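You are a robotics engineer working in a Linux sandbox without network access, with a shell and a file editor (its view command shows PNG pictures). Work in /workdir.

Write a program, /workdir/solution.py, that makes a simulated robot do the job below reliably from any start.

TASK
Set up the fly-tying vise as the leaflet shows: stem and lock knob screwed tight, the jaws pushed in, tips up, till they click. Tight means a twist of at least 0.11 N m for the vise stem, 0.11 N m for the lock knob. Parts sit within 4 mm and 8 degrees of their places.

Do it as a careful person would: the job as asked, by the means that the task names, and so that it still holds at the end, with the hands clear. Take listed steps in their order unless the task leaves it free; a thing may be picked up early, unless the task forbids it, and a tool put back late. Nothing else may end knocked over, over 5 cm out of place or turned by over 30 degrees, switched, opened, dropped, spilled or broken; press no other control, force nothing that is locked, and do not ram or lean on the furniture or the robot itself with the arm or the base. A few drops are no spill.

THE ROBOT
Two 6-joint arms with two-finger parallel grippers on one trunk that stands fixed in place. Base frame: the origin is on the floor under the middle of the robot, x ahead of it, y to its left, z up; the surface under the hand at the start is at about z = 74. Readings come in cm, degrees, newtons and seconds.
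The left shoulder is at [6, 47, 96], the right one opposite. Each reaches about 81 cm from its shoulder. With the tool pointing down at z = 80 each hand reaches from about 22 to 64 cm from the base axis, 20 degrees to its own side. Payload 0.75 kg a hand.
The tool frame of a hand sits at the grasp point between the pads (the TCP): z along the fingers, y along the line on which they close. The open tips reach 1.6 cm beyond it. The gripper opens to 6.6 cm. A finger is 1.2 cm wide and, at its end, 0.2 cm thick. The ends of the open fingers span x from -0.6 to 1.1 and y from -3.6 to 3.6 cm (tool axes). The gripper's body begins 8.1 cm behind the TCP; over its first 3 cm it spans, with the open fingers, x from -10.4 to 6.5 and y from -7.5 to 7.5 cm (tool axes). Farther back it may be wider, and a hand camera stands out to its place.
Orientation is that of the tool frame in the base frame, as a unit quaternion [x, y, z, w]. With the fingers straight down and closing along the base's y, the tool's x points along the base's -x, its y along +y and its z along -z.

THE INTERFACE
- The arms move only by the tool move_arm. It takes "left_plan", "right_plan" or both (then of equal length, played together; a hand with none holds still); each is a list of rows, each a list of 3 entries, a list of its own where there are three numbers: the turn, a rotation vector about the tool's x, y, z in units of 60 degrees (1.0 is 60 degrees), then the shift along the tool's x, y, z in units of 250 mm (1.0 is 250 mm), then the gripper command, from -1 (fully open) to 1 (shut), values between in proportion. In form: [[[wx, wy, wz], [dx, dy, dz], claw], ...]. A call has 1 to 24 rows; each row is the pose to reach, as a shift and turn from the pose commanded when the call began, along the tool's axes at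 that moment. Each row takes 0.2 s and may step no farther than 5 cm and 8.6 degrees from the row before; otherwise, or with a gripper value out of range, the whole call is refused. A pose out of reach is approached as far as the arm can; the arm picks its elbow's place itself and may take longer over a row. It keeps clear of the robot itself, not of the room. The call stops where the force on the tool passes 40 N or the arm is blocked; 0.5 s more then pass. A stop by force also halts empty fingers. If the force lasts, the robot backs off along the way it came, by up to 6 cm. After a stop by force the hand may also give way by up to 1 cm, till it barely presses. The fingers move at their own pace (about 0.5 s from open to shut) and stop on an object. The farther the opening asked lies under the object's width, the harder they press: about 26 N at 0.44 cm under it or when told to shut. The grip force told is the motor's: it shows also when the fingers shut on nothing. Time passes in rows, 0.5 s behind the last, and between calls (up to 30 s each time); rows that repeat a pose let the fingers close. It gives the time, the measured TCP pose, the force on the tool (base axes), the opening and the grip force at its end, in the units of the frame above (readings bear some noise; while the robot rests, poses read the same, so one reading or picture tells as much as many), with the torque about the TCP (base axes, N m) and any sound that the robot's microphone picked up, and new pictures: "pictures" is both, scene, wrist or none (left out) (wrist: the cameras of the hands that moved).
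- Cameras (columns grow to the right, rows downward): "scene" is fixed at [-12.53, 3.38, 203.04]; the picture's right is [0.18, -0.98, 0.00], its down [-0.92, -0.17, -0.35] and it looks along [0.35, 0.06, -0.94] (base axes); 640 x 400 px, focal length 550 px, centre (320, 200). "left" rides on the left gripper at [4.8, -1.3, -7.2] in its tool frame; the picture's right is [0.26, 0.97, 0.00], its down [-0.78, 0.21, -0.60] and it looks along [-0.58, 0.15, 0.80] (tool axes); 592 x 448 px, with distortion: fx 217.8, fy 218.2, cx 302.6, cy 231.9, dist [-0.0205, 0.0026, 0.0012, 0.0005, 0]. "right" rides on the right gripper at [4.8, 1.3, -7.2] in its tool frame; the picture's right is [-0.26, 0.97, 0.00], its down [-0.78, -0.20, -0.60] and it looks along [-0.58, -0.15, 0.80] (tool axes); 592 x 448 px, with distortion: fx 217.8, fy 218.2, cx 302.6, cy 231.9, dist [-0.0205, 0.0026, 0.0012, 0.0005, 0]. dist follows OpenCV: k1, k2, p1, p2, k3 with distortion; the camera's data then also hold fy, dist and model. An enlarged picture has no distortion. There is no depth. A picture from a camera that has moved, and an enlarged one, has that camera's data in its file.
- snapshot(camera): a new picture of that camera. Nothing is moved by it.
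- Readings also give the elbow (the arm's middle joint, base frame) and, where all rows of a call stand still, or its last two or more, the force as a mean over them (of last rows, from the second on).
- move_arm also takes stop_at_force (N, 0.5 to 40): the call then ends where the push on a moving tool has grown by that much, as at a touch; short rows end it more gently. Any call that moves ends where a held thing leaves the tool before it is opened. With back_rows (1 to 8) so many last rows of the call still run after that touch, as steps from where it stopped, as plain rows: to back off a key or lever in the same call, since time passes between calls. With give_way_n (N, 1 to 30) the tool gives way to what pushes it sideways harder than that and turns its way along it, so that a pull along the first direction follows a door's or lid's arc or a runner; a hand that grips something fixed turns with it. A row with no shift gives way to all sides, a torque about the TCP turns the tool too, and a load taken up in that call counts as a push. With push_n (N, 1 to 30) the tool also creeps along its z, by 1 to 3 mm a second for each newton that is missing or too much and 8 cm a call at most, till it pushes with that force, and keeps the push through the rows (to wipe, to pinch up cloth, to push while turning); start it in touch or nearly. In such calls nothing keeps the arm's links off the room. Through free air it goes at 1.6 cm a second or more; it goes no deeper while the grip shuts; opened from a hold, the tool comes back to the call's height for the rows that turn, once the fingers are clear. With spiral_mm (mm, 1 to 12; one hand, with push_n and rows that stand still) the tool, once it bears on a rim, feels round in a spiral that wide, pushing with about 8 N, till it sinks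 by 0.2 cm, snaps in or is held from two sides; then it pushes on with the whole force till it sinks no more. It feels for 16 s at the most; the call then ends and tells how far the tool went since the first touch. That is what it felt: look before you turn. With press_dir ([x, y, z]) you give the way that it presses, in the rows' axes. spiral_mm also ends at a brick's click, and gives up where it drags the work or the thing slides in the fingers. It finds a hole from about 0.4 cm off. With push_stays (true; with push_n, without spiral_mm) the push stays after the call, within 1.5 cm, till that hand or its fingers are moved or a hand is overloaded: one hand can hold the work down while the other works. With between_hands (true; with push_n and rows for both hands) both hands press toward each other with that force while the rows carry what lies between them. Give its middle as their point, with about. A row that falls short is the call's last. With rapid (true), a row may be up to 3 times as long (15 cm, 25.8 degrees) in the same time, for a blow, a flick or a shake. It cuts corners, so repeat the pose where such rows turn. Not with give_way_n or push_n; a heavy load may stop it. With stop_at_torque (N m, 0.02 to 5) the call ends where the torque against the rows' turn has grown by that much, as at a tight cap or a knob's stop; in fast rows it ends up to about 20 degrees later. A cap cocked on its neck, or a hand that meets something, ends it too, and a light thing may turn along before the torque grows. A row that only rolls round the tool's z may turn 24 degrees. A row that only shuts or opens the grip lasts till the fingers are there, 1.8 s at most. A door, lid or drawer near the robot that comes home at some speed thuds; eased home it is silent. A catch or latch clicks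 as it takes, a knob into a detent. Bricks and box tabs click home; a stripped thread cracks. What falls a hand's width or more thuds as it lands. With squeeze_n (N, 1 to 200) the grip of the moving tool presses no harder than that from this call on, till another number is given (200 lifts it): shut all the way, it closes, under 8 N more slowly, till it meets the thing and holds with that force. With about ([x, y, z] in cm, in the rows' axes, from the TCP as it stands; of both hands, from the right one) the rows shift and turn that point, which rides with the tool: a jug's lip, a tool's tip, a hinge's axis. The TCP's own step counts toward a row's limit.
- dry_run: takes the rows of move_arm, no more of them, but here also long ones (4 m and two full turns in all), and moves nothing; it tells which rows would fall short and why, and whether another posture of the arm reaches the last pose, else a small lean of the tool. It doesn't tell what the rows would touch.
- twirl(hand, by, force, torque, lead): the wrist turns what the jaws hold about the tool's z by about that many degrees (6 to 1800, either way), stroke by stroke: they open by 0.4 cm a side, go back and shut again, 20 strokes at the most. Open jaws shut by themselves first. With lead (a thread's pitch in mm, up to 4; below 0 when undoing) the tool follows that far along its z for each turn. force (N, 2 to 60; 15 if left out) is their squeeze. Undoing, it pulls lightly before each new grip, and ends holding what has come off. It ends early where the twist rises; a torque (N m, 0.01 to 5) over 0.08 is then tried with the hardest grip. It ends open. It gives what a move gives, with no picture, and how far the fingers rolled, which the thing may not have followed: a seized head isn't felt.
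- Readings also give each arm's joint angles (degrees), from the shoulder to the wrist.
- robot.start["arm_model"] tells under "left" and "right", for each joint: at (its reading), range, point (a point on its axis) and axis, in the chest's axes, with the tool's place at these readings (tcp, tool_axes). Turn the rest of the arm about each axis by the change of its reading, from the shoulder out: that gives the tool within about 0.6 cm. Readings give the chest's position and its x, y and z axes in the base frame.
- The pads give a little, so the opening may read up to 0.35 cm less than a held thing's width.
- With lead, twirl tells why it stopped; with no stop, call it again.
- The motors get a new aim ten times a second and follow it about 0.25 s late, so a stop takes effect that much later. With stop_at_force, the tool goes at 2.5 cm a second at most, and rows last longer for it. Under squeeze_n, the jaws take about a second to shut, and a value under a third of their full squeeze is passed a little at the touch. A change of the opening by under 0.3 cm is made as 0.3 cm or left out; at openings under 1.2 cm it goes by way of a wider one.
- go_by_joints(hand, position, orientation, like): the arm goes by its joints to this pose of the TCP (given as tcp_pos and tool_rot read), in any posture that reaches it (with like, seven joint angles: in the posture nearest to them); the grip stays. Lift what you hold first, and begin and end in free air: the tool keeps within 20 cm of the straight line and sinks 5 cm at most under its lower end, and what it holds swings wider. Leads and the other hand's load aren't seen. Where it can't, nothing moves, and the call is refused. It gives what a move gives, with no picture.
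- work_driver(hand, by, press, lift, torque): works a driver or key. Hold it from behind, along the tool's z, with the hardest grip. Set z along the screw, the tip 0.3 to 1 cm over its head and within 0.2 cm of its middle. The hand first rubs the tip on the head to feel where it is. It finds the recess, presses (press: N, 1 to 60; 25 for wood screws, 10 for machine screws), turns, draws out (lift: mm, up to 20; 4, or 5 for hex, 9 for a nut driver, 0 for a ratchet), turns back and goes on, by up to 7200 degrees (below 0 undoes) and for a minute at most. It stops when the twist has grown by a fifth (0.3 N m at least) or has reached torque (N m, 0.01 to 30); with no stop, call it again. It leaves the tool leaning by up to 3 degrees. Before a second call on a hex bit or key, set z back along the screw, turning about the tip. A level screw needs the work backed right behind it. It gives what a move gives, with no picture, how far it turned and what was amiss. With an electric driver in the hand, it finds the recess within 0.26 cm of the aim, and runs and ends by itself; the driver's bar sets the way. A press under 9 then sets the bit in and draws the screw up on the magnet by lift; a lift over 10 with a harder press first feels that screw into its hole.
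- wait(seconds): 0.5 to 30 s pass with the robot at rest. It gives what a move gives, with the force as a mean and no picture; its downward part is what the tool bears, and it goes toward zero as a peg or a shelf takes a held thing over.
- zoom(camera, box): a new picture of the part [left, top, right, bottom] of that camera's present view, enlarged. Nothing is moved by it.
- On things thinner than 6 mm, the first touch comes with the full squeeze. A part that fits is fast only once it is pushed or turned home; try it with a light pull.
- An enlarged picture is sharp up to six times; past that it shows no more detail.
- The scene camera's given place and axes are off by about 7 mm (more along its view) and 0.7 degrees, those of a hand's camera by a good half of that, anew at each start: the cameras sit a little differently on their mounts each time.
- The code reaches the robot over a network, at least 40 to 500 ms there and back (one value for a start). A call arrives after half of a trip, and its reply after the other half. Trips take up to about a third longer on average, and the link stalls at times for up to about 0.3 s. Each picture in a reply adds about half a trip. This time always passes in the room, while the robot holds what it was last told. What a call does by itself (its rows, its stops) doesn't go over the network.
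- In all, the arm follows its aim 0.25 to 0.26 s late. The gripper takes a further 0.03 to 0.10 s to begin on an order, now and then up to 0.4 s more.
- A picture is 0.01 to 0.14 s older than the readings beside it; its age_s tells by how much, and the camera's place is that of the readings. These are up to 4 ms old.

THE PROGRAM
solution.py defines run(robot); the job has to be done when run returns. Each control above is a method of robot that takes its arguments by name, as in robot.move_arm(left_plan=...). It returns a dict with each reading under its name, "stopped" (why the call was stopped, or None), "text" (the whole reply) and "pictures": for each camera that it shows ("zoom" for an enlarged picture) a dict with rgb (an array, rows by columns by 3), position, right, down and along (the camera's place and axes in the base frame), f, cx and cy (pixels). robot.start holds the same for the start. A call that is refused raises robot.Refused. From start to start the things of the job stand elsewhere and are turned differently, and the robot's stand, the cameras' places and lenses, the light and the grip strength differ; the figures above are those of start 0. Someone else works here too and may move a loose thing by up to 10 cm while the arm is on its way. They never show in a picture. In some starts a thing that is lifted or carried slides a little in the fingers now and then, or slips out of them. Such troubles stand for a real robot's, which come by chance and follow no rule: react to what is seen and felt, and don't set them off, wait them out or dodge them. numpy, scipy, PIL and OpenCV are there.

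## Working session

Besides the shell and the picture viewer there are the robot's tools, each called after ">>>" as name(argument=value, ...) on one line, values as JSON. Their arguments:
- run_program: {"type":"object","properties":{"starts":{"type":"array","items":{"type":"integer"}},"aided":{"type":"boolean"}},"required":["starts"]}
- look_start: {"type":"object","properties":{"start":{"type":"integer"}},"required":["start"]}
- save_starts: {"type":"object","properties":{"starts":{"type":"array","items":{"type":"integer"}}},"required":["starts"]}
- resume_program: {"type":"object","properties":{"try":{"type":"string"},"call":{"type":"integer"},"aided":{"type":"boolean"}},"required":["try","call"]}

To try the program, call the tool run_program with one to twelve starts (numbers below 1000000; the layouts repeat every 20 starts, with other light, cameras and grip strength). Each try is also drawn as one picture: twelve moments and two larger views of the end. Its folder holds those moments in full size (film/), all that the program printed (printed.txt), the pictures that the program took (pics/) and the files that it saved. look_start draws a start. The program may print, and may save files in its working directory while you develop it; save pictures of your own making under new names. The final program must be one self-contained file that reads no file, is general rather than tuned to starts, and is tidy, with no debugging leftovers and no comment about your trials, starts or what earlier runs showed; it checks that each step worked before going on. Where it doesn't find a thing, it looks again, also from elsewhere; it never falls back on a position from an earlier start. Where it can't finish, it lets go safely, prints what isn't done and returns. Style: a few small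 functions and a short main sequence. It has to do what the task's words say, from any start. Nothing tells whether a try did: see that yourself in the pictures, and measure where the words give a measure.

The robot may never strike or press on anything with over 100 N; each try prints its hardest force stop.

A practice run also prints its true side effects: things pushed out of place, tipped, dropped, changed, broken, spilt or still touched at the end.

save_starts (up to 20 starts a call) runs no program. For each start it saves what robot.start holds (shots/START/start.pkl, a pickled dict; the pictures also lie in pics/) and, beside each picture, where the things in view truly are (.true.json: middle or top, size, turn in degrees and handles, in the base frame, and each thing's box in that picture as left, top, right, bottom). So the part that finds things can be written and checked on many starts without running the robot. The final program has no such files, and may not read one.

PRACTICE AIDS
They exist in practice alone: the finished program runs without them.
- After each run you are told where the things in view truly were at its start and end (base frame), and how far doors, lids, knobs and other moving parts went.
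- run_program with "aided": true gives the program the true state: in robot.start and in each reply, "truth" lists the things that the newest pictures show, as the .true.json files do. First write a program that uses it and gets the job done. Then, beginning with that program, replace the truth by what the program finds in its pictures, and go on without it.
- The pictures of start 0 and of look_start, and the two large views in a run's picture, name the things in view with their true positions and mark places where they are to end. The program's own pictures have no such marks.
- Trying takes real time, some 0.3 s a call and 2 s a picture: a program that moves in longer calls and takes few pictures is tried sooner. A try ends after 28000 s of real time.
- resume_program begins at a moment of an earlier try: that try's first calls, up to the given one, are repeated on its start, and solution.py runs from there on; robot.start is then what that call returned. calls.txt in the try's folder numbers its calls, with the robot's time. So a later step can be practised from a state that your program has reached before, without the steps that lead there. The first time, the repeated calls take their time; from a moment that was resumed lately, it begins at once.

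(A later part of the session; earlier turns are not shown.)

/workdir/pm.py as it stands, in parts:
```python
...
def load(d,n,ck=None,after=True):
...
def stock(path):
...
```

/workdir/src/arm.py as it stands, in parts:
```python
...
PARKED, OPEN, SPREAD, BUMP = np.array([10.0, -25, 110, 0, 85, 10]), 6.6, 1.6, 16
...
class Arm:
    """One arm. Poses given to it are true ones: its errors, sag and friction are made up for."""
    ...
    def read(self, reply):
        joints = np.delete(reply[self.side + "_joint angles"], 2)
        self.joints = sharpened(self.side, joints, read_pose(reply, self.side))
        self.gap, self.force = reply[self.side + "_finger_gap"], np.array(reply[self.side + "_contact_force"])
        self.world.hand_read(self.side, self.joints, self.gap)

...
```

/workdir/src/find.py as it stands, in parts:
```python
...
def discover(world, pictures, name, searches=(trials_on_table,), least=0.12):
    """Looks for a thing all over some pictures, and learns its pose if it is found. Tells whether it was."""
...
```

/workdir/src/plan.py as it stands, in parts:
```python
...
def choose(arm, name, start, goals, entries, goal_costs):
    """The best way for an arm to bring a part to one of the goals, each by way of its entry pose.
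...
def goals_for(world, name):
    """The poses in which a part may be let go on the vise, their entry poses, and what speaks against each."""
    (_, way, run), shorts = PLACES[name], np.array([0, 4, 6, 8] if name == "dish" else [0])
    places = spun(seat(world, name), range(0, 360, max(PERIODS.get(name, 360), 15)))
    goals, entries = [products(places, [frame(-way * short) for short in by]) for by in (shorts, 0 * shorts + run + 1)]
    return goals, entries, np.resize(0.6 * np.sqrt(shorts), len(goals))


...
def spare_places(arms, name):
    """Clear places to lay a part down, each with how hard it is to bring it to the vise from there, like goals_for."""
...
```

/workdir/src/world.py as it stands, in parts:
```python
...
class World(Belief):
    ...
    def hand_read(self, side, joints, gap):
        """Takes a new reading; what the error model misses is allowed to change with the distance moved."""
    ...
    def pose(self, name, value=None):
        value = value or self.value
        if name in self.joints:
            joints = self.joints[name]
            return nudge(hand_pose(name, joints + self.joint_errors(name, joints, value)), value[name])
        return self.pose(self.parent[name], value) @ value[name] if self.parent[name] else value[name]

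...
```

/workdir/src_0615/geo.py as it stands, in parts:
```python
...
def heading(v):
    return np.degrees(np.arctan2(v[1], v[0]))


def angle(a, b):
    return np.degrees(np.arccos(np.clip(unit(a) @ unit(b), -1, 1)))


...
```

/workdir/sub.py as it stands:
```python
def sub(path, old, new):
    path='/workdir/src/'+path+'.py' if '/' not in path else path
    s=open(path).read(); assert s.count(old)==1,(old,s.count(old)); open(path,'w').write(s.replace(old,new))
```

```bash
cd /workdir; python3 - <<'E'
from sub import sub
sub('find','''            trials.append((support * (0.8 if pose[2, 2] < -0.5 else 1) - afloat / 2 - cutting / 3, trial))''','''            odds = 0.55 if name == "stem" and pose[2, 2] < 0.5 else 0.8 if pose[2, 2] < -0.5 else 1
            trials.append((odds * support - afloat / 2 - cutting / 3, trial))''')
sub('job','((0, 0), (-5, 6), (5, -6))','((0, 0), (-5, 6), (-4, -13))')
E
cat >> pm.py <<'E'
def arms_for(W,d):
    CALLS,w,aa=pickle.load(open(sorted(glob.glob(d+'/ck_*.pkl'))[0],'rb')); arms=[Arm.__new__(Arm) for _ in aa]
    for a,dd,o in zip(arms,aa,arms[::-1]):
        a.__dict__.update(dd,robot=None,world=W,other=o); a.joints=PARKED.copy(); a.gap=6.6; W.hand_read(a.side,a.joints,a.gap)
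    return sorted(arms,key=lambda a:a.side)
E
cat > t_p.py <<'E'
exec(open('/workdir/pm.py').read())
def log(*a): pass
name=sys.argv[1]
for f in sys.argv[2:]:
    W,P,on,T=stock(f); t=time.time()
    if not discover(W,P,name,[trials_on_table]): print(f,'not found'); continue
    arms=arms_for(W,os.path.dirname(f)); p=W.pose(name)
    def show(r): return 'none' if r[1] is None else '%.2f at %s tilt %.0f'%(r[0],r[1][:3,3],angle(-r[1][:3,2],Z)*np.sign(-r[1][2,0]))
    r=[choose(a,name,p,*goals_for(W,name)) for a in arms]
    print(f[5:],p[:3,3],round(heading(p[:3,2])),round(angle(p[:3,2],Z)),[show(x) for x in r],'%.0fs'%(time.time()-t),flush=True)
    if all(x[1] is None for x in r):
        pl=spare_places(arms,name); print('   spare',len(pl[0]),np.sort(pl[2])[:6],[show(choose(a,name,p,*pl)) for a in arms],'%.0fs'%(time.time()-t),flush=True)
E
export OMP_NUM_THREADS=1 OPENBLAS_NUM_THREADS=1; timeout 550 python3 t_p.py stem runs/043_start54/S080.pkl runs/043_start56/S105.pkl runs/043_start58/S093.pkl runs/043_start59/S061.pkl runs/043_start64/S063.pkl runs/043_start65/S094.pkl; cat src/kin.py | sed -n 1,80p
```

```text
043_start54/S080.pkl [55.51  7.58 74.87] -131 88 ['3.73 at [-1.02 -0.27  4.99] tilt 75', '4.66 at [-0.73  0.19  7.39] tilt 50'] 4s
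043_start56/S105.pkl [43.33  4.11 76.79] 84 93 ['1.41 at [-0.62  0.    5.49] tilt 42', 'none'] 5s
043_start58/S093.pkl [40.89  1.   76.76] 95 94 ['1.40 at [-0.63 -0.17  9.15] tilt 58', 'none'] 5s
043_start59/S061.pkl [ 42.79 -10.8   75.83] 50 92 ['none', 'none'] 3s
   spare 34 [0.89 0.93 1.04 1.11 1.18 1.43] ['none', '3.00 at [-1.16  0.    4.4 ] tilt 105'] 11s
043_start64/S063.pkl [45.01  6.18 76.93] 118 97 ['1.15 at [-0.63 -0.17  9.15] tilt 58', 'none'] 4s
043_start65/S094.pkl [44.06 10.25 77.23] -142 101 ['1.29 at [-0.82  0.    8.93] tilt 75', '2.89 at [-0.89  0.24  8.54] tilt -75'] 3s
# ---------------------------------------------------------------- the arms' kinematics

UPPER_ARM, FOREARM, HAND, ELBOW_SET = 30.594, 30.0, 20.0, 11.31
HANDED = {"left": -1, "right": 1}
LOWEST, HIGHEST = np.array([-80, -95, 22, -172, 12, -172]), np.array([110, 66, 168, 172, 120, 172])


def spin(axis, degrees):
    """Turn matrices about the y (1) or z (2) axis for any array of angles."""
    cos, sin = np.cos(np.radians(degrees)), np.sin(np.radians(degrees))
    a, b = (axis + 1) % 3, (axis + 2) % 3
    matrix = np.zeros(np.shape(cos) + (3, 3))
    matrix[..., axis, axis], matrix[..., a, a], matrix[..., b, b] = 1, cos, cos
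    matrix[..., a, b], matrix[..., b, a] = -sin, sin
    return matrix


def shoulder(side):
    return np.array([6.0, -47.0 * HANDED[side], 96.0])


def hand_pose(side, joints):
    """The tool poses for joint angles (..., 6)."""
    q, sign = np.moveaxis(joints, -1, 0), HANDED[side]
    waist = spin(2, sign * q[0])
    upper, fore = waist @ spin(1, q[1] + ELBOW_SET), waist @ spin(1, q[1] + q[2])
    pose = np.zeros(np.shape(q[0]) + (4, 4))
    pose[..., :3, :3], pose[..., 3, 3] = fore @ spin(2, sign * q[3]) @ spin(1, q[4]) @ spin(2, sign * q[5]), 1
    pose[..., :3, 3] = shoulder(side) + UPPER_ARM * upper[..., 2] + FOREARM * fore[..., 2] + HAND * pose[..., :3, 2]
    return pose


def joint_angles(side, poses):
    """The joint angles for tool poses (..., 4, 4), with the elbow up and the wrist always bent the same way."""
    sign, out = HANDED[side], np.moveaxis(poses[..., :3, 3] - HAND * poses[..., :3, 2] - shoulder(side), -1, 0)
    span, pitch = norm(out, axis=0), np.degrees(np.arctan2(np.hypot(out[0], out[1]), out[2]))
    at_shoulder, at_wrist = [np.degrees(np.arccos(np.clip((a * a + span ** 2 - b * b) / (2 * a * span), -1, 1)))
                             for a, b in ((UPPER_ARM, FOREARM), (FOREARM, UPPER_ARM))]
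    rest = np.swapaxes(spin(2, heading(out)) @ spin(1, pitch + at_wrist), -1, -2) @ poses[..., :3, :3]
    return np.stack([sign * heading(out), pitch - at_shoulder - ELBOW_SET, at_shoulder + at_wrist + ELBOW_SET,
                     sign * heading([rest[..., 0, 2], rest[..., 1, 2]]),
                     np.degrees(np.arccos(np.clip(rest[..., 2, 2], -1, 1))),
                     sign * heading([-rest[..., 2, 0], rest[..., 2, 1]])], axis=-1)


def forearm(side, joints):
    """Frames whose z runs along the forearm."""
    return hand_pose(side, joints * (np.arange(6) < 3)) @ shift(z=-HAND - FOREARM)


def neighbours(side, joints):
    """The tool pose, and the six poses with one joint turned by a tenth of a degree."""
    return hand_pose(side, joints[..., None, :] + np.vstack([np.zeros(6), np.eye(6) * 0.1]))


def leverage(side, joints):
    """How far the hand's weight sinks for a turn of each joint, in half metres a radian."""
    poses = neighbours(side, joints)
    heights = poses[..., 2, 3] - 11 * poses[..., 2, 2]
    return (heights[..., :1] - heights[..., 1:]) / np.radians(0.1) / 50


def sharpened(side, joints, pose):
    """Rounded joint readings, made finer by the tool pose read with them."""
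    here, *others = neighbours(side, joints)
    weights = np.repeat([6, 30], 3)
    slopes = np.array([offset(here, other) * weights for other in others]) / 0.1
    return joints + np.linalg.solve(slopes @ slopes.T + np.eye(6), slopes @ (offset(here, pose) * weights))


def strain(joints):
    """How awkward postures are: it grows near the joints' limits and a straight wrist, and is endless beyond them."""
    room = np.minimum(joints - LOWEST, HIGHEST - joints)
    return np.where((room > 0).all(-1), np.exp(-np.abs(room) / 12).sum(-1), np.inf)
```

```bash
cd /workdir; wc -l src/*; cat exp/drop.py; cat build.py
```

```text
   271 src/arm.py
    59 src/base0.py
    91 src/est.py
   191 src/find.py
   160 src/geo.py
    20 src/head.py
   680 src/job.py
    76 src/kin.py
    22 src/kin0.py
    84 src/pic.py
   142 src/plan.py
    71 src/shapes.py
   203 src/world.py
  2070 total
# practice harness: lets chosen parts fall once during their carry
DROP=set(); RNG=[None]; _follow=Arm.follow; _run0=run
def follow(self,path,speed=21,touching=False):
    load=[n for n in self.world.riders(self.side) if n in DROP]
    if load and sys._getframe(1).f_code.co_name=='travel' and sys._getframe(2).f_code.co_name=='carry':
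        DROP.discard(load[0]); c=self.commands(path,speed); c=c[:1+int(RNG[0].uniform(0.05,1)*len(c))]
        for part in np.array_split(c,len(c)//24+1): self.play(part)
        log('DROP',load[0],self.world.pose(load[0])[:3,3])
        self.set_gap(self.gap+0.7); self.play(self.aim[None]); self.set_gap(0)
        raise Trouble('dropped')
    return _follow(self,path,speed,touching)
Arm.follow=follow
def run(robot):
    RNG[0]=np.random.default_rng(int(abs(robot.start['left_tcp_pos'][0]*1e4+robot.start['right_tcp_pos'][1]*1e2)))
    DROP.update(n for n,p in CHANCE.items() if RNG[0].uniform()<p); log('WILL DROP',DROP)
    _run0(robot)
CHANCE=dict(stem=1)
_install=install
def install(arms,name):
    if name=='dish': raise Trouble('enough')
    return _install(arms,name)
import sys
# build.py [final | dev MAIN SECONDS]
PARTS='head geo shapes kin pic est world find arm plan job'.split()
import os
src=''.join(open(f'/workdir/src/{p}.py').read().rstrip('\n')+'\n\n\n' for p in PARTS if os.path.exists(f'/workdir/src/{p}.py')).rstrip('\n')+'\n'
if __name__=='__main__':
    if sys.argv[1]=='final': src=''.join(l for l in src.splitlines(True) if not l.rstrip().endswith('#dev'))
    else:
        src+='\n\n'+open('/workdir/exp/devlib.py').read()+'\n\n'+open(sys.argv[2]).read()+f'''
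_run=run
def run(robot):
    import faulthandler,traceback
    faulthandler.dump_traceback_later({int(sys.argv[3])}, exit=True)
    try: _run(Logged(robot))
    except Exception: traceback.print_exc(file=sys.stdout)
    dump(); print("wall",round(time.time()-T0),"cpu",round(time.process_time()))
'''
    open('/workdir/solution.py','w').write(src)
```

```bash
cd /workdir; cat src/job.py | head -c 29000
```

```text
# ---------------------------------------------------------------- looking about

OUTLOOKS = {"left": [(38, 15), (53, 15), (55, 38), (39, 42)], "right": [(38, -18), (52, -15), (51, 4), (37, 0)]}


def nearer(arms, spot):
    return min(arms, key=lambda arm: norm(spot - shoulder(arm.side)))


def survey(arms, wanted, outlooks=None):
    """Photographs the table from above, from new places each time, until the wanted things are found."""
    world = arms[0].world
    rounds = [{side: np.add(spots, by) for side, spots in OUTLOOKS.items()} for by in ((0, 0), (-5, 6), (-4, -13))]
    for spots in [outlooks] * bool(outlooks) + rounds:
        pictures = []
        for arm in arms:
            for spot in spots.get(arm.side, ()):
                arm.other.travel(PARKED)
                if arm.face(np.r_[spot, TABLE_HEIGHT], 36):
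                    pictures.append(arm.wide_picture())
                    world.keep(pictures[-1], f"view {len(pictures)}")
        if world.knows("pedestal"):
            arms[0].travel(PARKED)
            watch(arms[1], apply(world.pose("pedestal"), 12 * Z), 32)
            pictures.append(arms[1].wide_picture())
        take_stock(world, pictures, wanted[-1] if world.knows("pedestal") else None)
        if all(map(world.knows, wanted)):
            return
    raise Trouble("not found: " + ", ".join(name for name in wanted if not world.knows(name)))


def watch(arm, spot, distance=24, tilts=(70, 60, 80, 50, 40, 20)):
    """Has the free hand look at a spot from the side, across the other camera's line of sight."""
    world = arm.world
    sight = unit(spot - world.pose(arm.other.side + " camera")[:3, 3])
    ring, azimuths = spot + circle(1.6, 0, sides=6), heading(spot - shoulder(arm.side)) + np.arange(-60, 61, 15)
    others = world.obstacles([arm.side, "stem", "table"]).values()

    def dislike(eye):
        blockers = [(frame(-eye[:3]) @ pose, solids) for pose, solids in others]
        covered = hidden(np.vstack([spot, ring]) - eye[:3], blockers)
        return 1.5 * (unit(spot - eye[:3]) @ sight) ** 2 + 1.5 * covered[0] + covered[1:].mean()

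    return arm.face(spot, distance, tilts, azimuths, dislike)


def read_square(arm):
    """Looks closely at the stem's square to learn how it is turned."""
    world = arm.world
    top = apply(world.pose("stem"), 15.8 * Z)
    arm.other.park()
    watch(arm, top, 19, (50, 40, 60, 30, 15))
    arm.look("stem", at=top, margin=3)
    trials = [(0.45, world)]
    for yaw in range(-45, 45, 15):
        trial = world.fork()
        trial.value["stem"] = world.value["stem"] @ turn(Z, yaw)
        trial.loosen("stem", doubt(0.02, 0, 0.02, 6), own_axes=True)
        trials.append((trial.fit(arm.latest, "stem") or 1, trial))
    log('square', [(round(float(m), 2), round(wrap(heading(t.pose('stem')[:3, 0]), 90))) for m, t in trials], truth('stem'))  #dev
    world.__dict__ = min(trials, key=lambda trial: trial[0])[1].__dict__


def place_of(world, name, short=0.0):
    """Where a part is to be set, or that far short of it, turned about its axis no more than it has to be."""
    goal, pose = seat(world, name) @ frame(-PLACES[name][1] * short), world.pose(name)
    yaw = heading((inv(goal) @ aligning(pose[:3, 2], goal[:3, 2]) @ pose)[:3, 0])
    return goal @ turn(Z, yaw - wrap(yaw, PERIODS.get(name, 360)))


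def miss(world, name):
    """How far a part is off its place, along and about the axes of that place, in cm and degrees."""
    return offset(np.eye(4), inv(place_of(world, name)) @ world.pose(name)) * np.repeat([1, 180 / np.pi], 3)


def sunk(world, name):
    """How deep a part is in its seat, or minus one if it is beside it."""
    (_, way, run), off = PLACES[name], miss(world, name)[:3]
    return off @ way + run if norm(np.cross(off, way)) < 0.3 + 0.03 * run else -1


# ---------------------------------------------------------------- taking and laying down

def approach(arm, name, grasp):
    """Brings the open hand round a part, looking on the way."""
    world = arm.world
    arm.other.park()
    arm.open_for(handle_at(name, grasp).width)
    arm.travel(world.pose(name) @ grasp @ shift(z=-7))
    for back in 3, 0:
        if not arm.look(name) and not (world.parent[name] == "pedestal" and arm.look("pedestal")):
            raise Trouble("the " + name + " is not where it was")
        buried = world.pose("table")[2, 3] - apply(world.pose(name), CORNERS[name])[:, 2].min()
        world.value[name] = shift(z=max(buried - 0.1, 0)) @ world.value[name]
        arm.slide(world.pose(name) @ grasp @ shift(z=-back))
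    arm.settle(world.pose(name) @ grasp, 0.25)


def grip(arm, name, grasp):
    """Brings the hand round a part and shuts it."""
    approach(arm, name, grasp)
    arm.set_gap(0)
    arm.rest()
    log('grip', name, arm.gap, (inv(arm.pose) @ arm.world.pose(name))[:3, 3])  #dev
    if not arm.holds():
        raise Trouble("the grip on the " + name + " missed")


def centre_in_hand(arm, name, handle):
    """Takes it that a part which has just been gripped lies squarely between the fingers."""
    pose = inv(arm.pose) @ arm.world.pose(name)
    held = pose @ handle.pose
    across = held[:3, :3] @ (held[1, :3] * (Y if handle.flat else X + Y))
    pose = frame(held[:3, 3] * (X + Z)) @ aligning(across, Y) @ frame(-held[:3, 3]) @ pose
    spread = np.r_[0.15, 0.07, 0.15, np.radians([1.2, 3, 1.2])]
    arm.world.put(name, arm.pose @ pose, spread, arm.side, (arm.pose @ held)[:3, 3])


def take(arms, name, goals):
    """Grips a part with the hand that can best bring it to one of the goals. Gives that arm, or None."""
    world = arms[0].world
    ends = [world.pose(name) @ flip for flip in [np.eye(4), shift(z=6.5) @ UPSIDE_DOWN][:1 + (name == "sleeve")]]
    plans = [(*choose(arm, name, pose, *goals), arm, pose) for arm in arms for pose in ends]
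    cost, grasp, _, arm, pose = min(plans, key=lambda plan: plan[0])
    if grasp is None:
        return None
    log('plan', name, arm.side, '%.2f' % cost, grasp[:3, 3], 'tilt %.0f' % (angle(-grasp[:3, 2], Z) * np.sign(-grasp[2, 0])))  #dev
    if pose is not ends[0]:
        world.put(name, pose, doubt(0.4, 3), world.parent[name])
    grip(arm, name, grasp)
    centre_in_hand(arm, name, handle_at(name, grasp))
    return arm


def find_in_hand(arm, name):
    """Looks how a part lies in the hand. Unless it is clearly where it was, both cameras seek where it has slid to."""
    world, held = arm.world, arm.world.value[name]
    if not arm.holds():
        raise Trouble("the " + name + " has slipped out")
    if not arm.look(name) or distance(held, world.value[name]) > 0.7 or (world.fork().fit(arm.latest, name) or 1) > 0.33:
        middle = apply(world.pose(name), CORNERS[name].mean(0))
        watch(arm.other, middle, 28)
        arm.other.look(at=middle, margin=5 + SIZES[name] / 2)
        discover(world, [arm.wide_picture(), arm.other.latest], name, [trials_in_hand], 0.05)


def fetch(arms, name):
    """Takes up a part for the vise; if no hand can bring it there at once, it is first laid down more handily."""
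    world = arms[0].world
    if name == "stem":
        read_square(nearer(arms, world.pose(name)[:3, 3]))
    arm = direct = take(arms, name, goals_for(world, name))
    if not direct:
        places = spare_places(arms, name)
        arm = take(arms, name, places)
    if not arm:
        raise Trouble("there is no way to take the " + name)
    arm.slide(shift(z=3) @ arm.pose)
    arm.look(name)
    if not direct:
        lay_aside(arm, name, places)


def hand_for(arm, name, goal):
    """The tool pose that brings a held part to a goal."""
    return goal @ inv(arm.world.value[name])


def let_go(arm, name, parent, spread):
    world = arm.world
    world.attach(name, parent)
    arm.open_for(arm.width)
    arm.rest()
    world.loosen(name, spread)
    arm.slide(arm.pose @ shift(z=-6))


def lay_aside(arm, name, places):
    """Lays a held part down in one of some spare places."""
    for lift in 0, 0.5, 1.2, 2.5:
        goal = choose(arm, name, None, shift(z=lift) @ places[0], *places[1:])[2]
        if goal is not None:
            break
    else:
        raise Trouble("there is no place to lay the " + name + " down")
    log('aside', name, err(np.eye(4), goal))  #dev
    arm.other.travel(PARKED)
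    arm.travel(hand_for(arm, name, shift(z=3) @ goal))
    arm.look(name)
    arm.slide(hand_for(arm, name, shift(z=-0.3) @ goal), 4)
    let_go(arm, name, "table", doubt(0.2, 4, 0.2 + lift / 2, 4))
    if not arm.look(name):
        raise Trouble("the " + name + " has rolled away")


def draw_near(arm):
    """Slides the pedestal towards the arm if the hand could not stand upright over the top of the stem."""
    world, start = arm.world, arm.world.pose("pedestal")
    out = (start[:3, 3] - shoulder(arm.side)) * [1, 1, 0]
    if norm(out) < FARTHEST:
        return
    pull = unit(out) * (FARTHEST - 0.7) - out
    grasp = choose(arm, "pedestal", start, *between(start, frame(pull) @ start))[1]
    if grasp is None:
        raise Trouble("the pedestal is out of reach")
    grip(arm, "pedestal", grasp)
    begin = aim = arm.pose
    for _ in range(3):
        left = (pull - offset(begin, arm.pose)[:3]) * [1, 1, 0]
        if norm(left) > 0.4:
            arm.slide(frame(left) @ aim, 4, aim)
            aim = frame(left) @ aim
    arm.slide(arm.pose, 4, aim)
    moved = offset(begin, arm.pose)[:3] * [1, 1, 0]
    arm.open_for(arm.width)
    arm.rest()
    world.put("pedestal", frame(moved) @ world.pose("pedestal"), doubt(0.3, 0, 0, 8))
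    arm.slide(arm.pose @ shift(z=-7))
    if not arm.look("pedestal"):
        raise Trouble("the pedestal is not where it was drawn")
    log('pulled', pull, moved, true_rel())  #dev


# ---------------------------------------------------------------- setting parts on the vise

def inspect(arm, name):
    """Both cameras look closely at where a held part meets the vise. Gives which of the two were seen."""
    world = arm.world
    for looker in arm, arm.other:
        world.loosen(looker.side, doubt(0.08, 0.1))
    world.loosen(name, doubt(0.04, 0.3))
    world.loosen("pedestal", doubt(0.08, 0, 0, 0.5))
    return set.union(*[looker.look(name, MATES[name], at=world.pose(name)[:3, 3], margin=4) for looker in (arm, arm.other)])


def mate(arm, name):
    """Pecks with a held part at the mouth of its seat until it has gone in."""
    world, (trim, cast), (_, way, run) = arm.world, np.zeros((2, 3)), PLACES[name]
    enough, level = min(0.6 * run, 0.45), int(way[2] == 0)

    def goal(depth, lift=0.0):
        aside = frame(place_of(world, name)[:3, :3] @ (trim + cast) + lift * Z)
        return hand_for(arm, name, aside @ place_of(world, name, run - depth))

    def push(depths, lifts, shakes, newtons):
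        forces = np.outer(np.minimum(newtons, 4 if level else 7), place_of(world, name)[:3, :3] @ way)
        arm.creep(list(map(goal, depths, lifts)), shakes, forces)
        inspect(arm, name)
        log('peck', name, miss(world, name), 'sunk %.2f' % sunk(world, name), 'trim', trim, LAST[arm.side + '_contact_force'], true_rel(name))  #dev
        return sunk(world, name)

    for pecks in range(8):
        arm.slide(goal(-0.9), 5)
        if name not in inspect(arm, name):
            raise Trouble("the " + name + " is not seen in the hand")
        log('backed', name, miss(world, name), arm.force)  #dev
        if pecks and name in THREADS and sunk(world, name) > -0.1:
            # It no longer lifts off, so the thread has caught.
            return arm.ease()
        arm.settle(goal(-0.9), 0.6)
        depth = push(np.minimum(np.arange(14) * 0.15 - 1, 0.25), np.zeros(14),
                     np.r_[np.linspace(2.6, 0.7, 6), 0, [1.2] * 6, 0], np.clip(np.arange(14) * 1.5 - 12, 0, 4))
        if -0.5 < depth < enough:
            lifts = level * np.array([1, 2, 3, 2, 1, 0, -1, -2, -1, 0, 0]) * 0.12 * -np.sign(miss(world, name)[2])
            depth = push([0.3] * 11, lifts, [2] * 10 + [0], np.linspace(4, 7, 11))
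        if depth > enough:
            return
        # If it was seen to be right over the mouth and still stayed out, the sight is doubted and the aim cast about.
        off = miss(world, name)[:3] * (way == 0) - cast
        trim -= 0.35 * np.clip(off, -0.6, 0.6)
        cast = 0.3 * np.roll([np.cos(2.4 * pecks), np.sin(2.4 * pecks), 0], level) * (pecks > 1 and norm(off) < 0.25)
        world.loosen(name, 0.5 * STRAYS["hand"] * cast.any())
    raise Trouble("the " + name + " does not go in")


def wiggle(arm, name, goal):
    """Frees a part that has caught on a shoulder of the stem, by turning it to and fro under a light push."""
    arm.creep([arm.pose] * 2, np.zeros(2))
    inspect(arm, name)
    here = shift(z=(arm.world.pose(name) - goal)[2, 3]) @ goal
    yaws = np.r_[0, 0, 3, 6, 2, -2, -6, -3, 2, 5, 0, -4, 0, 0]
    arm.creep([hand_for(arm, name, here @ turn(Z, yaw)) for yaw in yaws], np.r_[np.full(13, 2.2), 0],
              np.outer(np.minimum(np.arange(14), 6), -Z))
    log('wiggle', name, miss(arm.world, name), arm.force, true_rel(name))  #dev


def guide(arm, name, goal):
    """Takes a held part down the stem to a goal, slowly past the shoulders, with a slight shake."""
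    world, catches = arm.world, 0
    while catches < 4:
        start, stride = world.pose(name), 0.9 if sunk(world, name) < 3.6 else 7
        drop = (start - goal)[2, 3]
        end = shift(z=max(drop - stride, 0)) @ goal
        shares = np.r_[np.linspace(0, 1, min(int(distance(start, end) / 0.4) + 3, 22)), 1, 1]
        arm.creep([hand_for(arm, name, nudge(start, s * offset(start, end))) for s in shares],
                  np.r_[np.full(len(shares) - 1, 1.2), 0])
        log('guide', name, miss(world, name), arm.force)  #dev
        if drop < stride:
            return
        if (start - world.pose(name))[2, 3] < 0.3 * stride:
            catches += 1
            wiggle(arm, name, goal)
    raise Trouble("the " + name + " catches on the stem")


def amiss(world, name, slack=1.0):
    off = miss(world, name)
    return off[2] > 0.3 * slack or abs(off[5]) > SWIVELS.get(name, 6) * slack


def lay(arm, name, short=0.0):
    """Takes a part down the stem to its place, or that far short of it, sets it right by sight and lets go."""
    world = arm.world
    guide(arm, name, place_of(world, name, short or -0.3))
    watch(arm.other, place_of(world, name, short + 1)[:3, 3])
    for _ in range(0 if short else 4):
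        off = miss(world, name)
        world.put(name, place_of(world, name, off[2]) @ turn(Z, off[5]), doubt(0.03, 1, 0.15, 2), "pedestal")
        world.loosen("pedestal", doubt(0.1, 0, 0, 1))
        for looker in arm.other, arm:
            looker.look(name, "pedestal")
        world.attach(name, arm.side)
        log('lay', name, miss(world, name), LAST[arm.side + '_contact_force'], true_rel(name))  #dev
        if not amiss(world, name, 0.5):
            break
        guide(arm, name, place_of(world, name, -0.5))
    let_go(arm, name, "pedestal", doubt(0.1, 2, 1 if short else 0.2, 2))
    if name not in arm.other.look(name, "pedestal") | arm.look(name, "pedestal"):
        raise Trouble("the " + name + " has not stayed where it was laid")
    log('laid', name, miss(world, name), true_rel(name))  #dev


def steady(arm):
    """Grips the vise by the sleeve on its stem."""
    pose = arm.world.pose("sleeve")
    grasp = choose(arm, "sleeve", pose, *between(pose, pose))[1]
    if grasp is None:
        raise Trouble("the vise cannot be steadied")
    log('steady', arm.side, grasp[:3, 3], 'tilt %.0f' % (angle(-grasp[:3, 2], Z) * np.sign(-grasp[2, 0])))  #dev
    grip(arm, "sleeve", grasp)


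def click(arm):
    """Pushes the held jaws home, harder and harder, while the other hand holds against that."""
    world, holder, (_, way, run) = arm.world, arm.other, PLACES["jaws"]
    inward = place_of(world, "jaws")[:3, :3] @ way
    for _ in range(5):
        left = run - sunk(world, "jaws")
        if 0.35 < left < run:
            arm.creep([hand_for(arm, "jaws", place_of(world, "jaws", max(left - 0.5, 0)))] * 8, [1.5] * 7 + [0], 3 * inward)
            inspect(arm, "jaws")
            log('slide', miss(world, 'jaws'), arm.force, true_rel('jaws'))  #dev
    steady(holder)
    checkpoint([arm, holder][::-HANDED[arm.side]], 'steadied')  #dev
    poses = {holder: holder.pose, arm: arm.pose}

    def press(newtons, jolt=1.1):
        push = arm.bearable(newtons * inward, 6.3 + 0.075 * newtons)
        against = holder.bearable(-push * (1.1 if norm(push) > newtons - 1 else jolt), 6.5) - min(2 * newtons, 11) * Z
        heard = holder.creep([poses[holder]] * 3, np.zeros(3), against)["text"]
        heard += arm.creep([poses[arm]] * 5, [1.5] * 4 + [0], push)["text"]
        log('press', newtons, push, arm.force, '|', against, holder.force, '|', err(poses[arm], arm.pose), err(poses[holder], holder.pose), true_rel('jaws'))  #dev
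        return "snap" in heard

    for newtons, jolt in zip([4, 8, 11, *range(13, 28)], itertools.cycle([0.7, 1.3])):
        if press(newtons, jolt):
            world.fastened.add("jaws")
            break
    for newtons in [*range(newtons - 4, 0, -4), 0]:
        press(newtons)
    let_go(holder, "sleeve", "pedestal", doubt(0.02, 0.5, 0.1, 4))
    let_go(arm, "jaws", "pedestal", doubt(0.2, 2))
    world.loosen("pedestal", doubt(0.3, 0, 0, 3))
    if "jaws" not in world.fastened:
        raise Trouble("the jaws do not click")


def carry(arm, name):
    """Brings a held part before its seat, and anew if it has slid. Gives how far short of its place the hand gets."""
    world, (_, way, run) = arm.world, PLACES[name]
    for _ in range(4):
        held, goal = world.value[name], choose(arm, name, None, *goals_for(world, name))[2]
        if goal is None:
            break
        short = round(-way @ (inv(seat(world, name)) @ goal)[:3, 3], 1)
        arm.other.park()
        arm.travel(hand_for(arm, name, goal @ frame(way * (short - run - 2.5))))
        find_in_hand(arm, name)
        if name == "stem":
            read_square(arm.other)
        if distance(held, world.value[name]) < 1.5:
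            return short
    raise Trouble("the " + name + " lies badly in the hand")


def set_in(arm, name):
    """Carries a held part to the vise and sets it on."""
    world, short, names = arm.world, carry(arm, name), dict.fromkeys([name, MATES[name], "pedestal"])
    watch(arm.other, place_of(world, name, PLACES[name][2] + 0.4)[:3, 3])
    if not {name, MATES[name]} <= arm.other.look(*names) | arm.look(*names):
        raise Trouble(f"the {name} and the {MATES[name]} are not both seen")
    mate(arm, name)
    checkpoint([arm, arm.other][::-HANDED[arm.side]], name + '_in')  #dev
    if name in THREADS:
        world.turned[name] = 0
        arm.rest()
        arm.slide(arm.pose)
        let_go(arm, name, "pedestal", doubt(0.05, 1, 0.1, 4))
    elif name == "jaws":
        click(arm)
    else:
        lay(arm, name, short)


# ---------------------------------------------------------------- screwing

# For each threaded part: the heights of the hand and of the tight part over the table, its width, lead and travel,
# and the number of small steps by which it is turned on once it resists.
THREADS = {"stem": (19.0, 1.8, 0.8, 0.125, 0.5, 5), "knob": (20.85, 18.55, 2.38, 0.1, 0.6, 12)}
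FARTHEST = 55.2


def straddle(arm, name):
    """Brings the open hand down over a threaded part that sits in its place. Gives the pose to turn it in."""
    world, (height, _, width, *_), guide_part = arm.world, THREADS[name], "head" if name == "knob" else name

    def spot(below=0):
        return apply(world.pose(guide_part), (height - below - world.value[guide_part][2, 3]) * Z)

    def grasp():
        options = spun(frame(spot()) @ pointing(heading(world.pose(guide_part)[:3, 0]), 0), range(0, 360, 90))
        return options[np.abs(arm.joints_for(options)[:, 5]).argmin()]

    arm.travel(PARKED)
    if name == "stem" and world.turned[name]:
        read_square(arm.other)
    watch(arm.other, spot(1))
    if name not in arm.other.look(*dict.fromkeys([name, guide_part]), at=spot(1), margin=3):
        raise Trouble("the " + name + " has not stayed in its seat")
    arm.other.park()
    arm.open_for(width)
    arm.travel(grasp() @ shift(z=-3.5))
    for back in 2, 0:
        arm.look(guide_part, "pedestal", at=spot(2), margin=5)
        arm.settle(grasp() @ shift(z=-back))
    log('straddle', err(grasp(), arm.pose), miss(world, name), true_rel(name))  #dev
    return grasp()


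def square_yaw(arm):
    """How far the square that the hand is tightening has yet to turn to face along the pedestal."""
    return wrap(heading((inv(arm.world.pose("pedestal")) @ arm.pose)[:3, 1]) + 3, 90)


def regrip(arm, grasp, squeeze):
    """Lets go of a threaded part, turns the hand back by whole quarters, and grips again."""
    arm.open_for(arm.width)
    arm.relax()
    arm.roll(-((HANDED[arm.side] * arm.aim[5] + 125) // 90 * 90))
    arm.settle(grasp @ turn(Z, heading((inv(grasp) @ arm.pose)[:3, 0])), 0.25)
    arm.relax()
    arm.set_gap(0, squeeze)


def turn_on(arm, name, grasp, degrees):
    """Turns a gripped part as far as asked or as the wrist allows, and gives the twist felt.

    The grasp is kept over the part by where the shut fingers have drawn the hand before and after the turn."""
    def recentre():
        grasp[:3, 3] = apply(arm.pose, np.clip((inv(arm.pose) @ grasp)[:3, 3], [-0.25, 0, -9], [0.25, 0, 9]))

    if not -0.35 < arm.gap - arm.width < 0.25:
        raise Trouble("the grip on the " + name + " has slipped")
    recentre()
    degrees = min(degrees, 165 - HANDED[arm.side] * arm.aim[5])
    arm.world.turned[name] += degrees
    twist = arm.roll(degrees)
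    recentre()
    log('turn %.0f twist %.2f lag %.1f gap %.2f z %.2f' % (arm.world.turned[name], twist, (arm.aim - arm.joints)[5], arm.gap, arm.pose[2, 3]), grasp[:3, 3], (inv(arm.pose) @ grasp)[:1, 3], truth(name), truth('pedestal'))  #dev
    return twist


def run_down(arm, name, grasp):
    """Spins a part down its thread in a light grip, which slips if the part comes tight early."""
    world, (*_, lead, travel, _) = arm.world, THREADS[name]
    if name == "stem" and not world.turned[name]:
        arm.set_gap(0)
        if arm.roll(-6) > -0.11:
            # The thread has yet to catch, so the square can still be set to end up facing along the pedestal.
            arm.roll(-((15 - square_yaw(arm)) % 90))
        turn_on(arm, name, grasp, 45)
    with contextlib.suppress(Trouble):
        while (free := 360 * travel / lead - 70 - world.turned[name]) > 10:
            regrip(arm, grasp, 9)
            turn_on(arm, name, grasp, free)


def tighten(arm, name, grasp):
    """Turns a part home, in the end with a firm grip and in short steps, until the twist is well over what is asked."""
    arm.relax()
    idle, twists = np.median([arm.roll(degrees) for degrees in (-30, 10, 10, 10)][1:]), np.zeros(1)
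    log('idle %.2f' % idle)  #dev
    run_down(arm, name, grasp)
    for steps in range(170):
        if not steps or HANDED[arm.side] * arm.aim[5] > 150:
            regrip(arm, grasp, 200)
        twists = np.r_[twists, turn_on(arm, name, grasp, 14 if twists[-1] < 0.07 else 4) - idle]
        wanted = 0.21 if name == "stem" and square_yaw(arm) > 5 else 0.17
        if twists[-2:].mean() > wanted or twists[-1] > wanted + 0.05 or twists[-THREADS[name][-1]:].min() > 0.1:
            arm.open_for(arm.width)
            return arm.rest()
    raise Trouble("the " + name + " does not come tight")


def screw(arm, name):
    """Screws a part tight. If it came tight early, it has to be seen to be down."""
    world, (height, home, _, lead, travel, *_) = arm.world, THREADS[name]
    tighten(arm, name, straddle(arm, name))
    early = world.turned[name] < 330 * travel / lead
    pose = world.pose("pedestal") @ shift(z=home) @ turn(Z, square_yaw(arm))
    log('hand yaw %.1f' % square_yaw(arm))  #dev
    world.put(name, pose, doubt(0.02, 0.1, 0.3 if early else 0.03, 4), "pedestal")
    world.loosen("pedestal", doubt(0.3, 0, 0, 3))
    arm.slide(shift(z=3) @ arm.pose)
    arm.look("pedestal", "stem")
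    arm.travel(PARKED)
    top = apply(world.pose("pedestal"), (height - 1) * Z)
    watch(arm.other, top)
    arm.other.look("pedestal", "stem")
    seen = arm.other.look(name, at=top, margin=3)
    log('tight', name, early, seen, rel(world, name), true_rel(name, 'head', 'dish', 'cradle'))  #dev
    if not early or seen and world.value[name][2, 3] < home + 0.3:
        world.fastened.add(name)


# ---------------------------------------------------------------- the job

def free_hands(arms, name, keep=False):
    """Backs both hands away. A held part is let go of safely, unless it is off the vise and may be kept."""
    world = arms[0].world
    for arm in arms:
        arm.ease()
    for arm in sorted(arms, key=lambda arm: world.parent.get(name) == arm.side):
        if world.parent.get(name) != arm.side or not arm.holds():
            if arm.clearance(arm.joints[None]) < 2.5:
                arm.set_gap(max(arm.gap + 0.8, arm.width + SPREAD))
                arm.slide(arm.pose @ shift(z=-5))
        elif sunk(world, name) > 0.3:
            let_go(arm, name, "pedestal", STRAYS["pedestal"])
        else:
            arm.slide(frame(world.pose("pedestal")[:3, :3] @ PLACES[name][1] * -2) @ arm.pose)
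            find_in_hand(arm, name)
            if keep:
                return True
            lay_aside(arm, name, spare_places(arms, name))
    return False


def examine(arms, *names):
    """Looks from above and aslant, if need be from several places, how parts sit on the vise. Tells whether all do."""
    world = arms[0].world
    for (above, aslant), spot in (arms, [3, -3, 12]), (arms[::-1], [2, 0, 12]), (arms, [-2, 3, 12]):
        middle = apply(world.pose("pedestal"), spot)
        aslant.park()
        above.face(middle, 31)
        watch(aslant, middle, 31, (42, 50, 34, 60))
        world.loosen("pedestal", doubt(0.2, 0, 0, 2))
        seen = ["pedestal" in arm.look("pedestal", "stem", at=middle, margin=13) for arm in arms]
        if any(seen) and all([discover(world, [arm.latest for arm in arms], name, [trials_on_vise]) for name in names]):
            return True
    return False


def recover(arms, name, keep):
    """After some trouble, frees the hands and finds out anew where the part and the things round it are."""
    world, outlooks = arms[0].world, None
    if free_hands(arms, name, keep):
        return
    if world.knows(name) and world.knows(HOSTS[name]) and world.parent[name] != "table" and norm(miss(world, name)[:2]) < 4:
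        world.attach(name, "pedestal")
        if name in world.fastened or examine(arms, name):
            return
    if world.knows(name):
        spot = world.pose(name)[:3, 3]
        outlooks = {nearer(arms, spot).side: [spot[:2] + [0, 5], spot[:2] - [0, 5]]}
    world.parent.pop(name, None)
    survey(arms, ["pedestal", name], outlooks)


def advance(arms, name):
    """Takes the next step for a part, by where it is now. Tells whether it is done."""
    world, where = arms[0].world, arms[0].world.parent[name]
    if where == "pedestal" and (name in world.fastened or name not in (*THREADS, "jaws") and not amiss(world, name)):
        return True
    if where == "table":
        if name == "stem":
            draw_near(arms[0])
        fetch(arms, name)
    elif where in HANDED:
        set_in(arms[where == "right"], name)
    elif name in THREADS:
        screw(arms[0], name)
    else:
        arm = take(arms, name, between(world.pose(name), place_of(world, name)))
        if not arm:
            raise Trouble("the " + name + " cannot be reached to set it right")
        if name == "jaws":
            click(arm)
        else:
            lay(arm, name)
    return False


def install(arms, name):
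    """Works on a part until it is done, and goes on after troubles."""
    world, troubles = arms[0].world, []
    world.placed.discard(name)
    for _ in range(30):
        try:
            if troubles[-1:] == [True] or not all(map(world.knows, ("pedestal", name))):
                recover(arms, name, keep=sum(troubles) % 2)
            troubles.append(False)
            checkpoint(arms, '%s_%d' % (name, len(troubles)))  #dev
            if advance(arms, name):
                if name == "head":
                    world.put(name, seat(world, name) @ turn(Z, miss(world, name)[5]), doubt(0.03, 0.3, 0.05, 2), "pedestal")
                return world.placed.add(name)
        except Trouble as trouble:
            log('TROUBLE', trouble); print('TROUBLE', trouble)  #dev
            troubles.append(True)
            if sum(troubles) > 8:
                raise
    raise Trouble("the " + name + " keeps ending up amiss")


def review(arms):
    """Looks whether the parts that turn freely on the stem still point the right way, and sets them right."""
    world, given_up = arms[0].world, []
    for _ in range(5):
        try:
          
```

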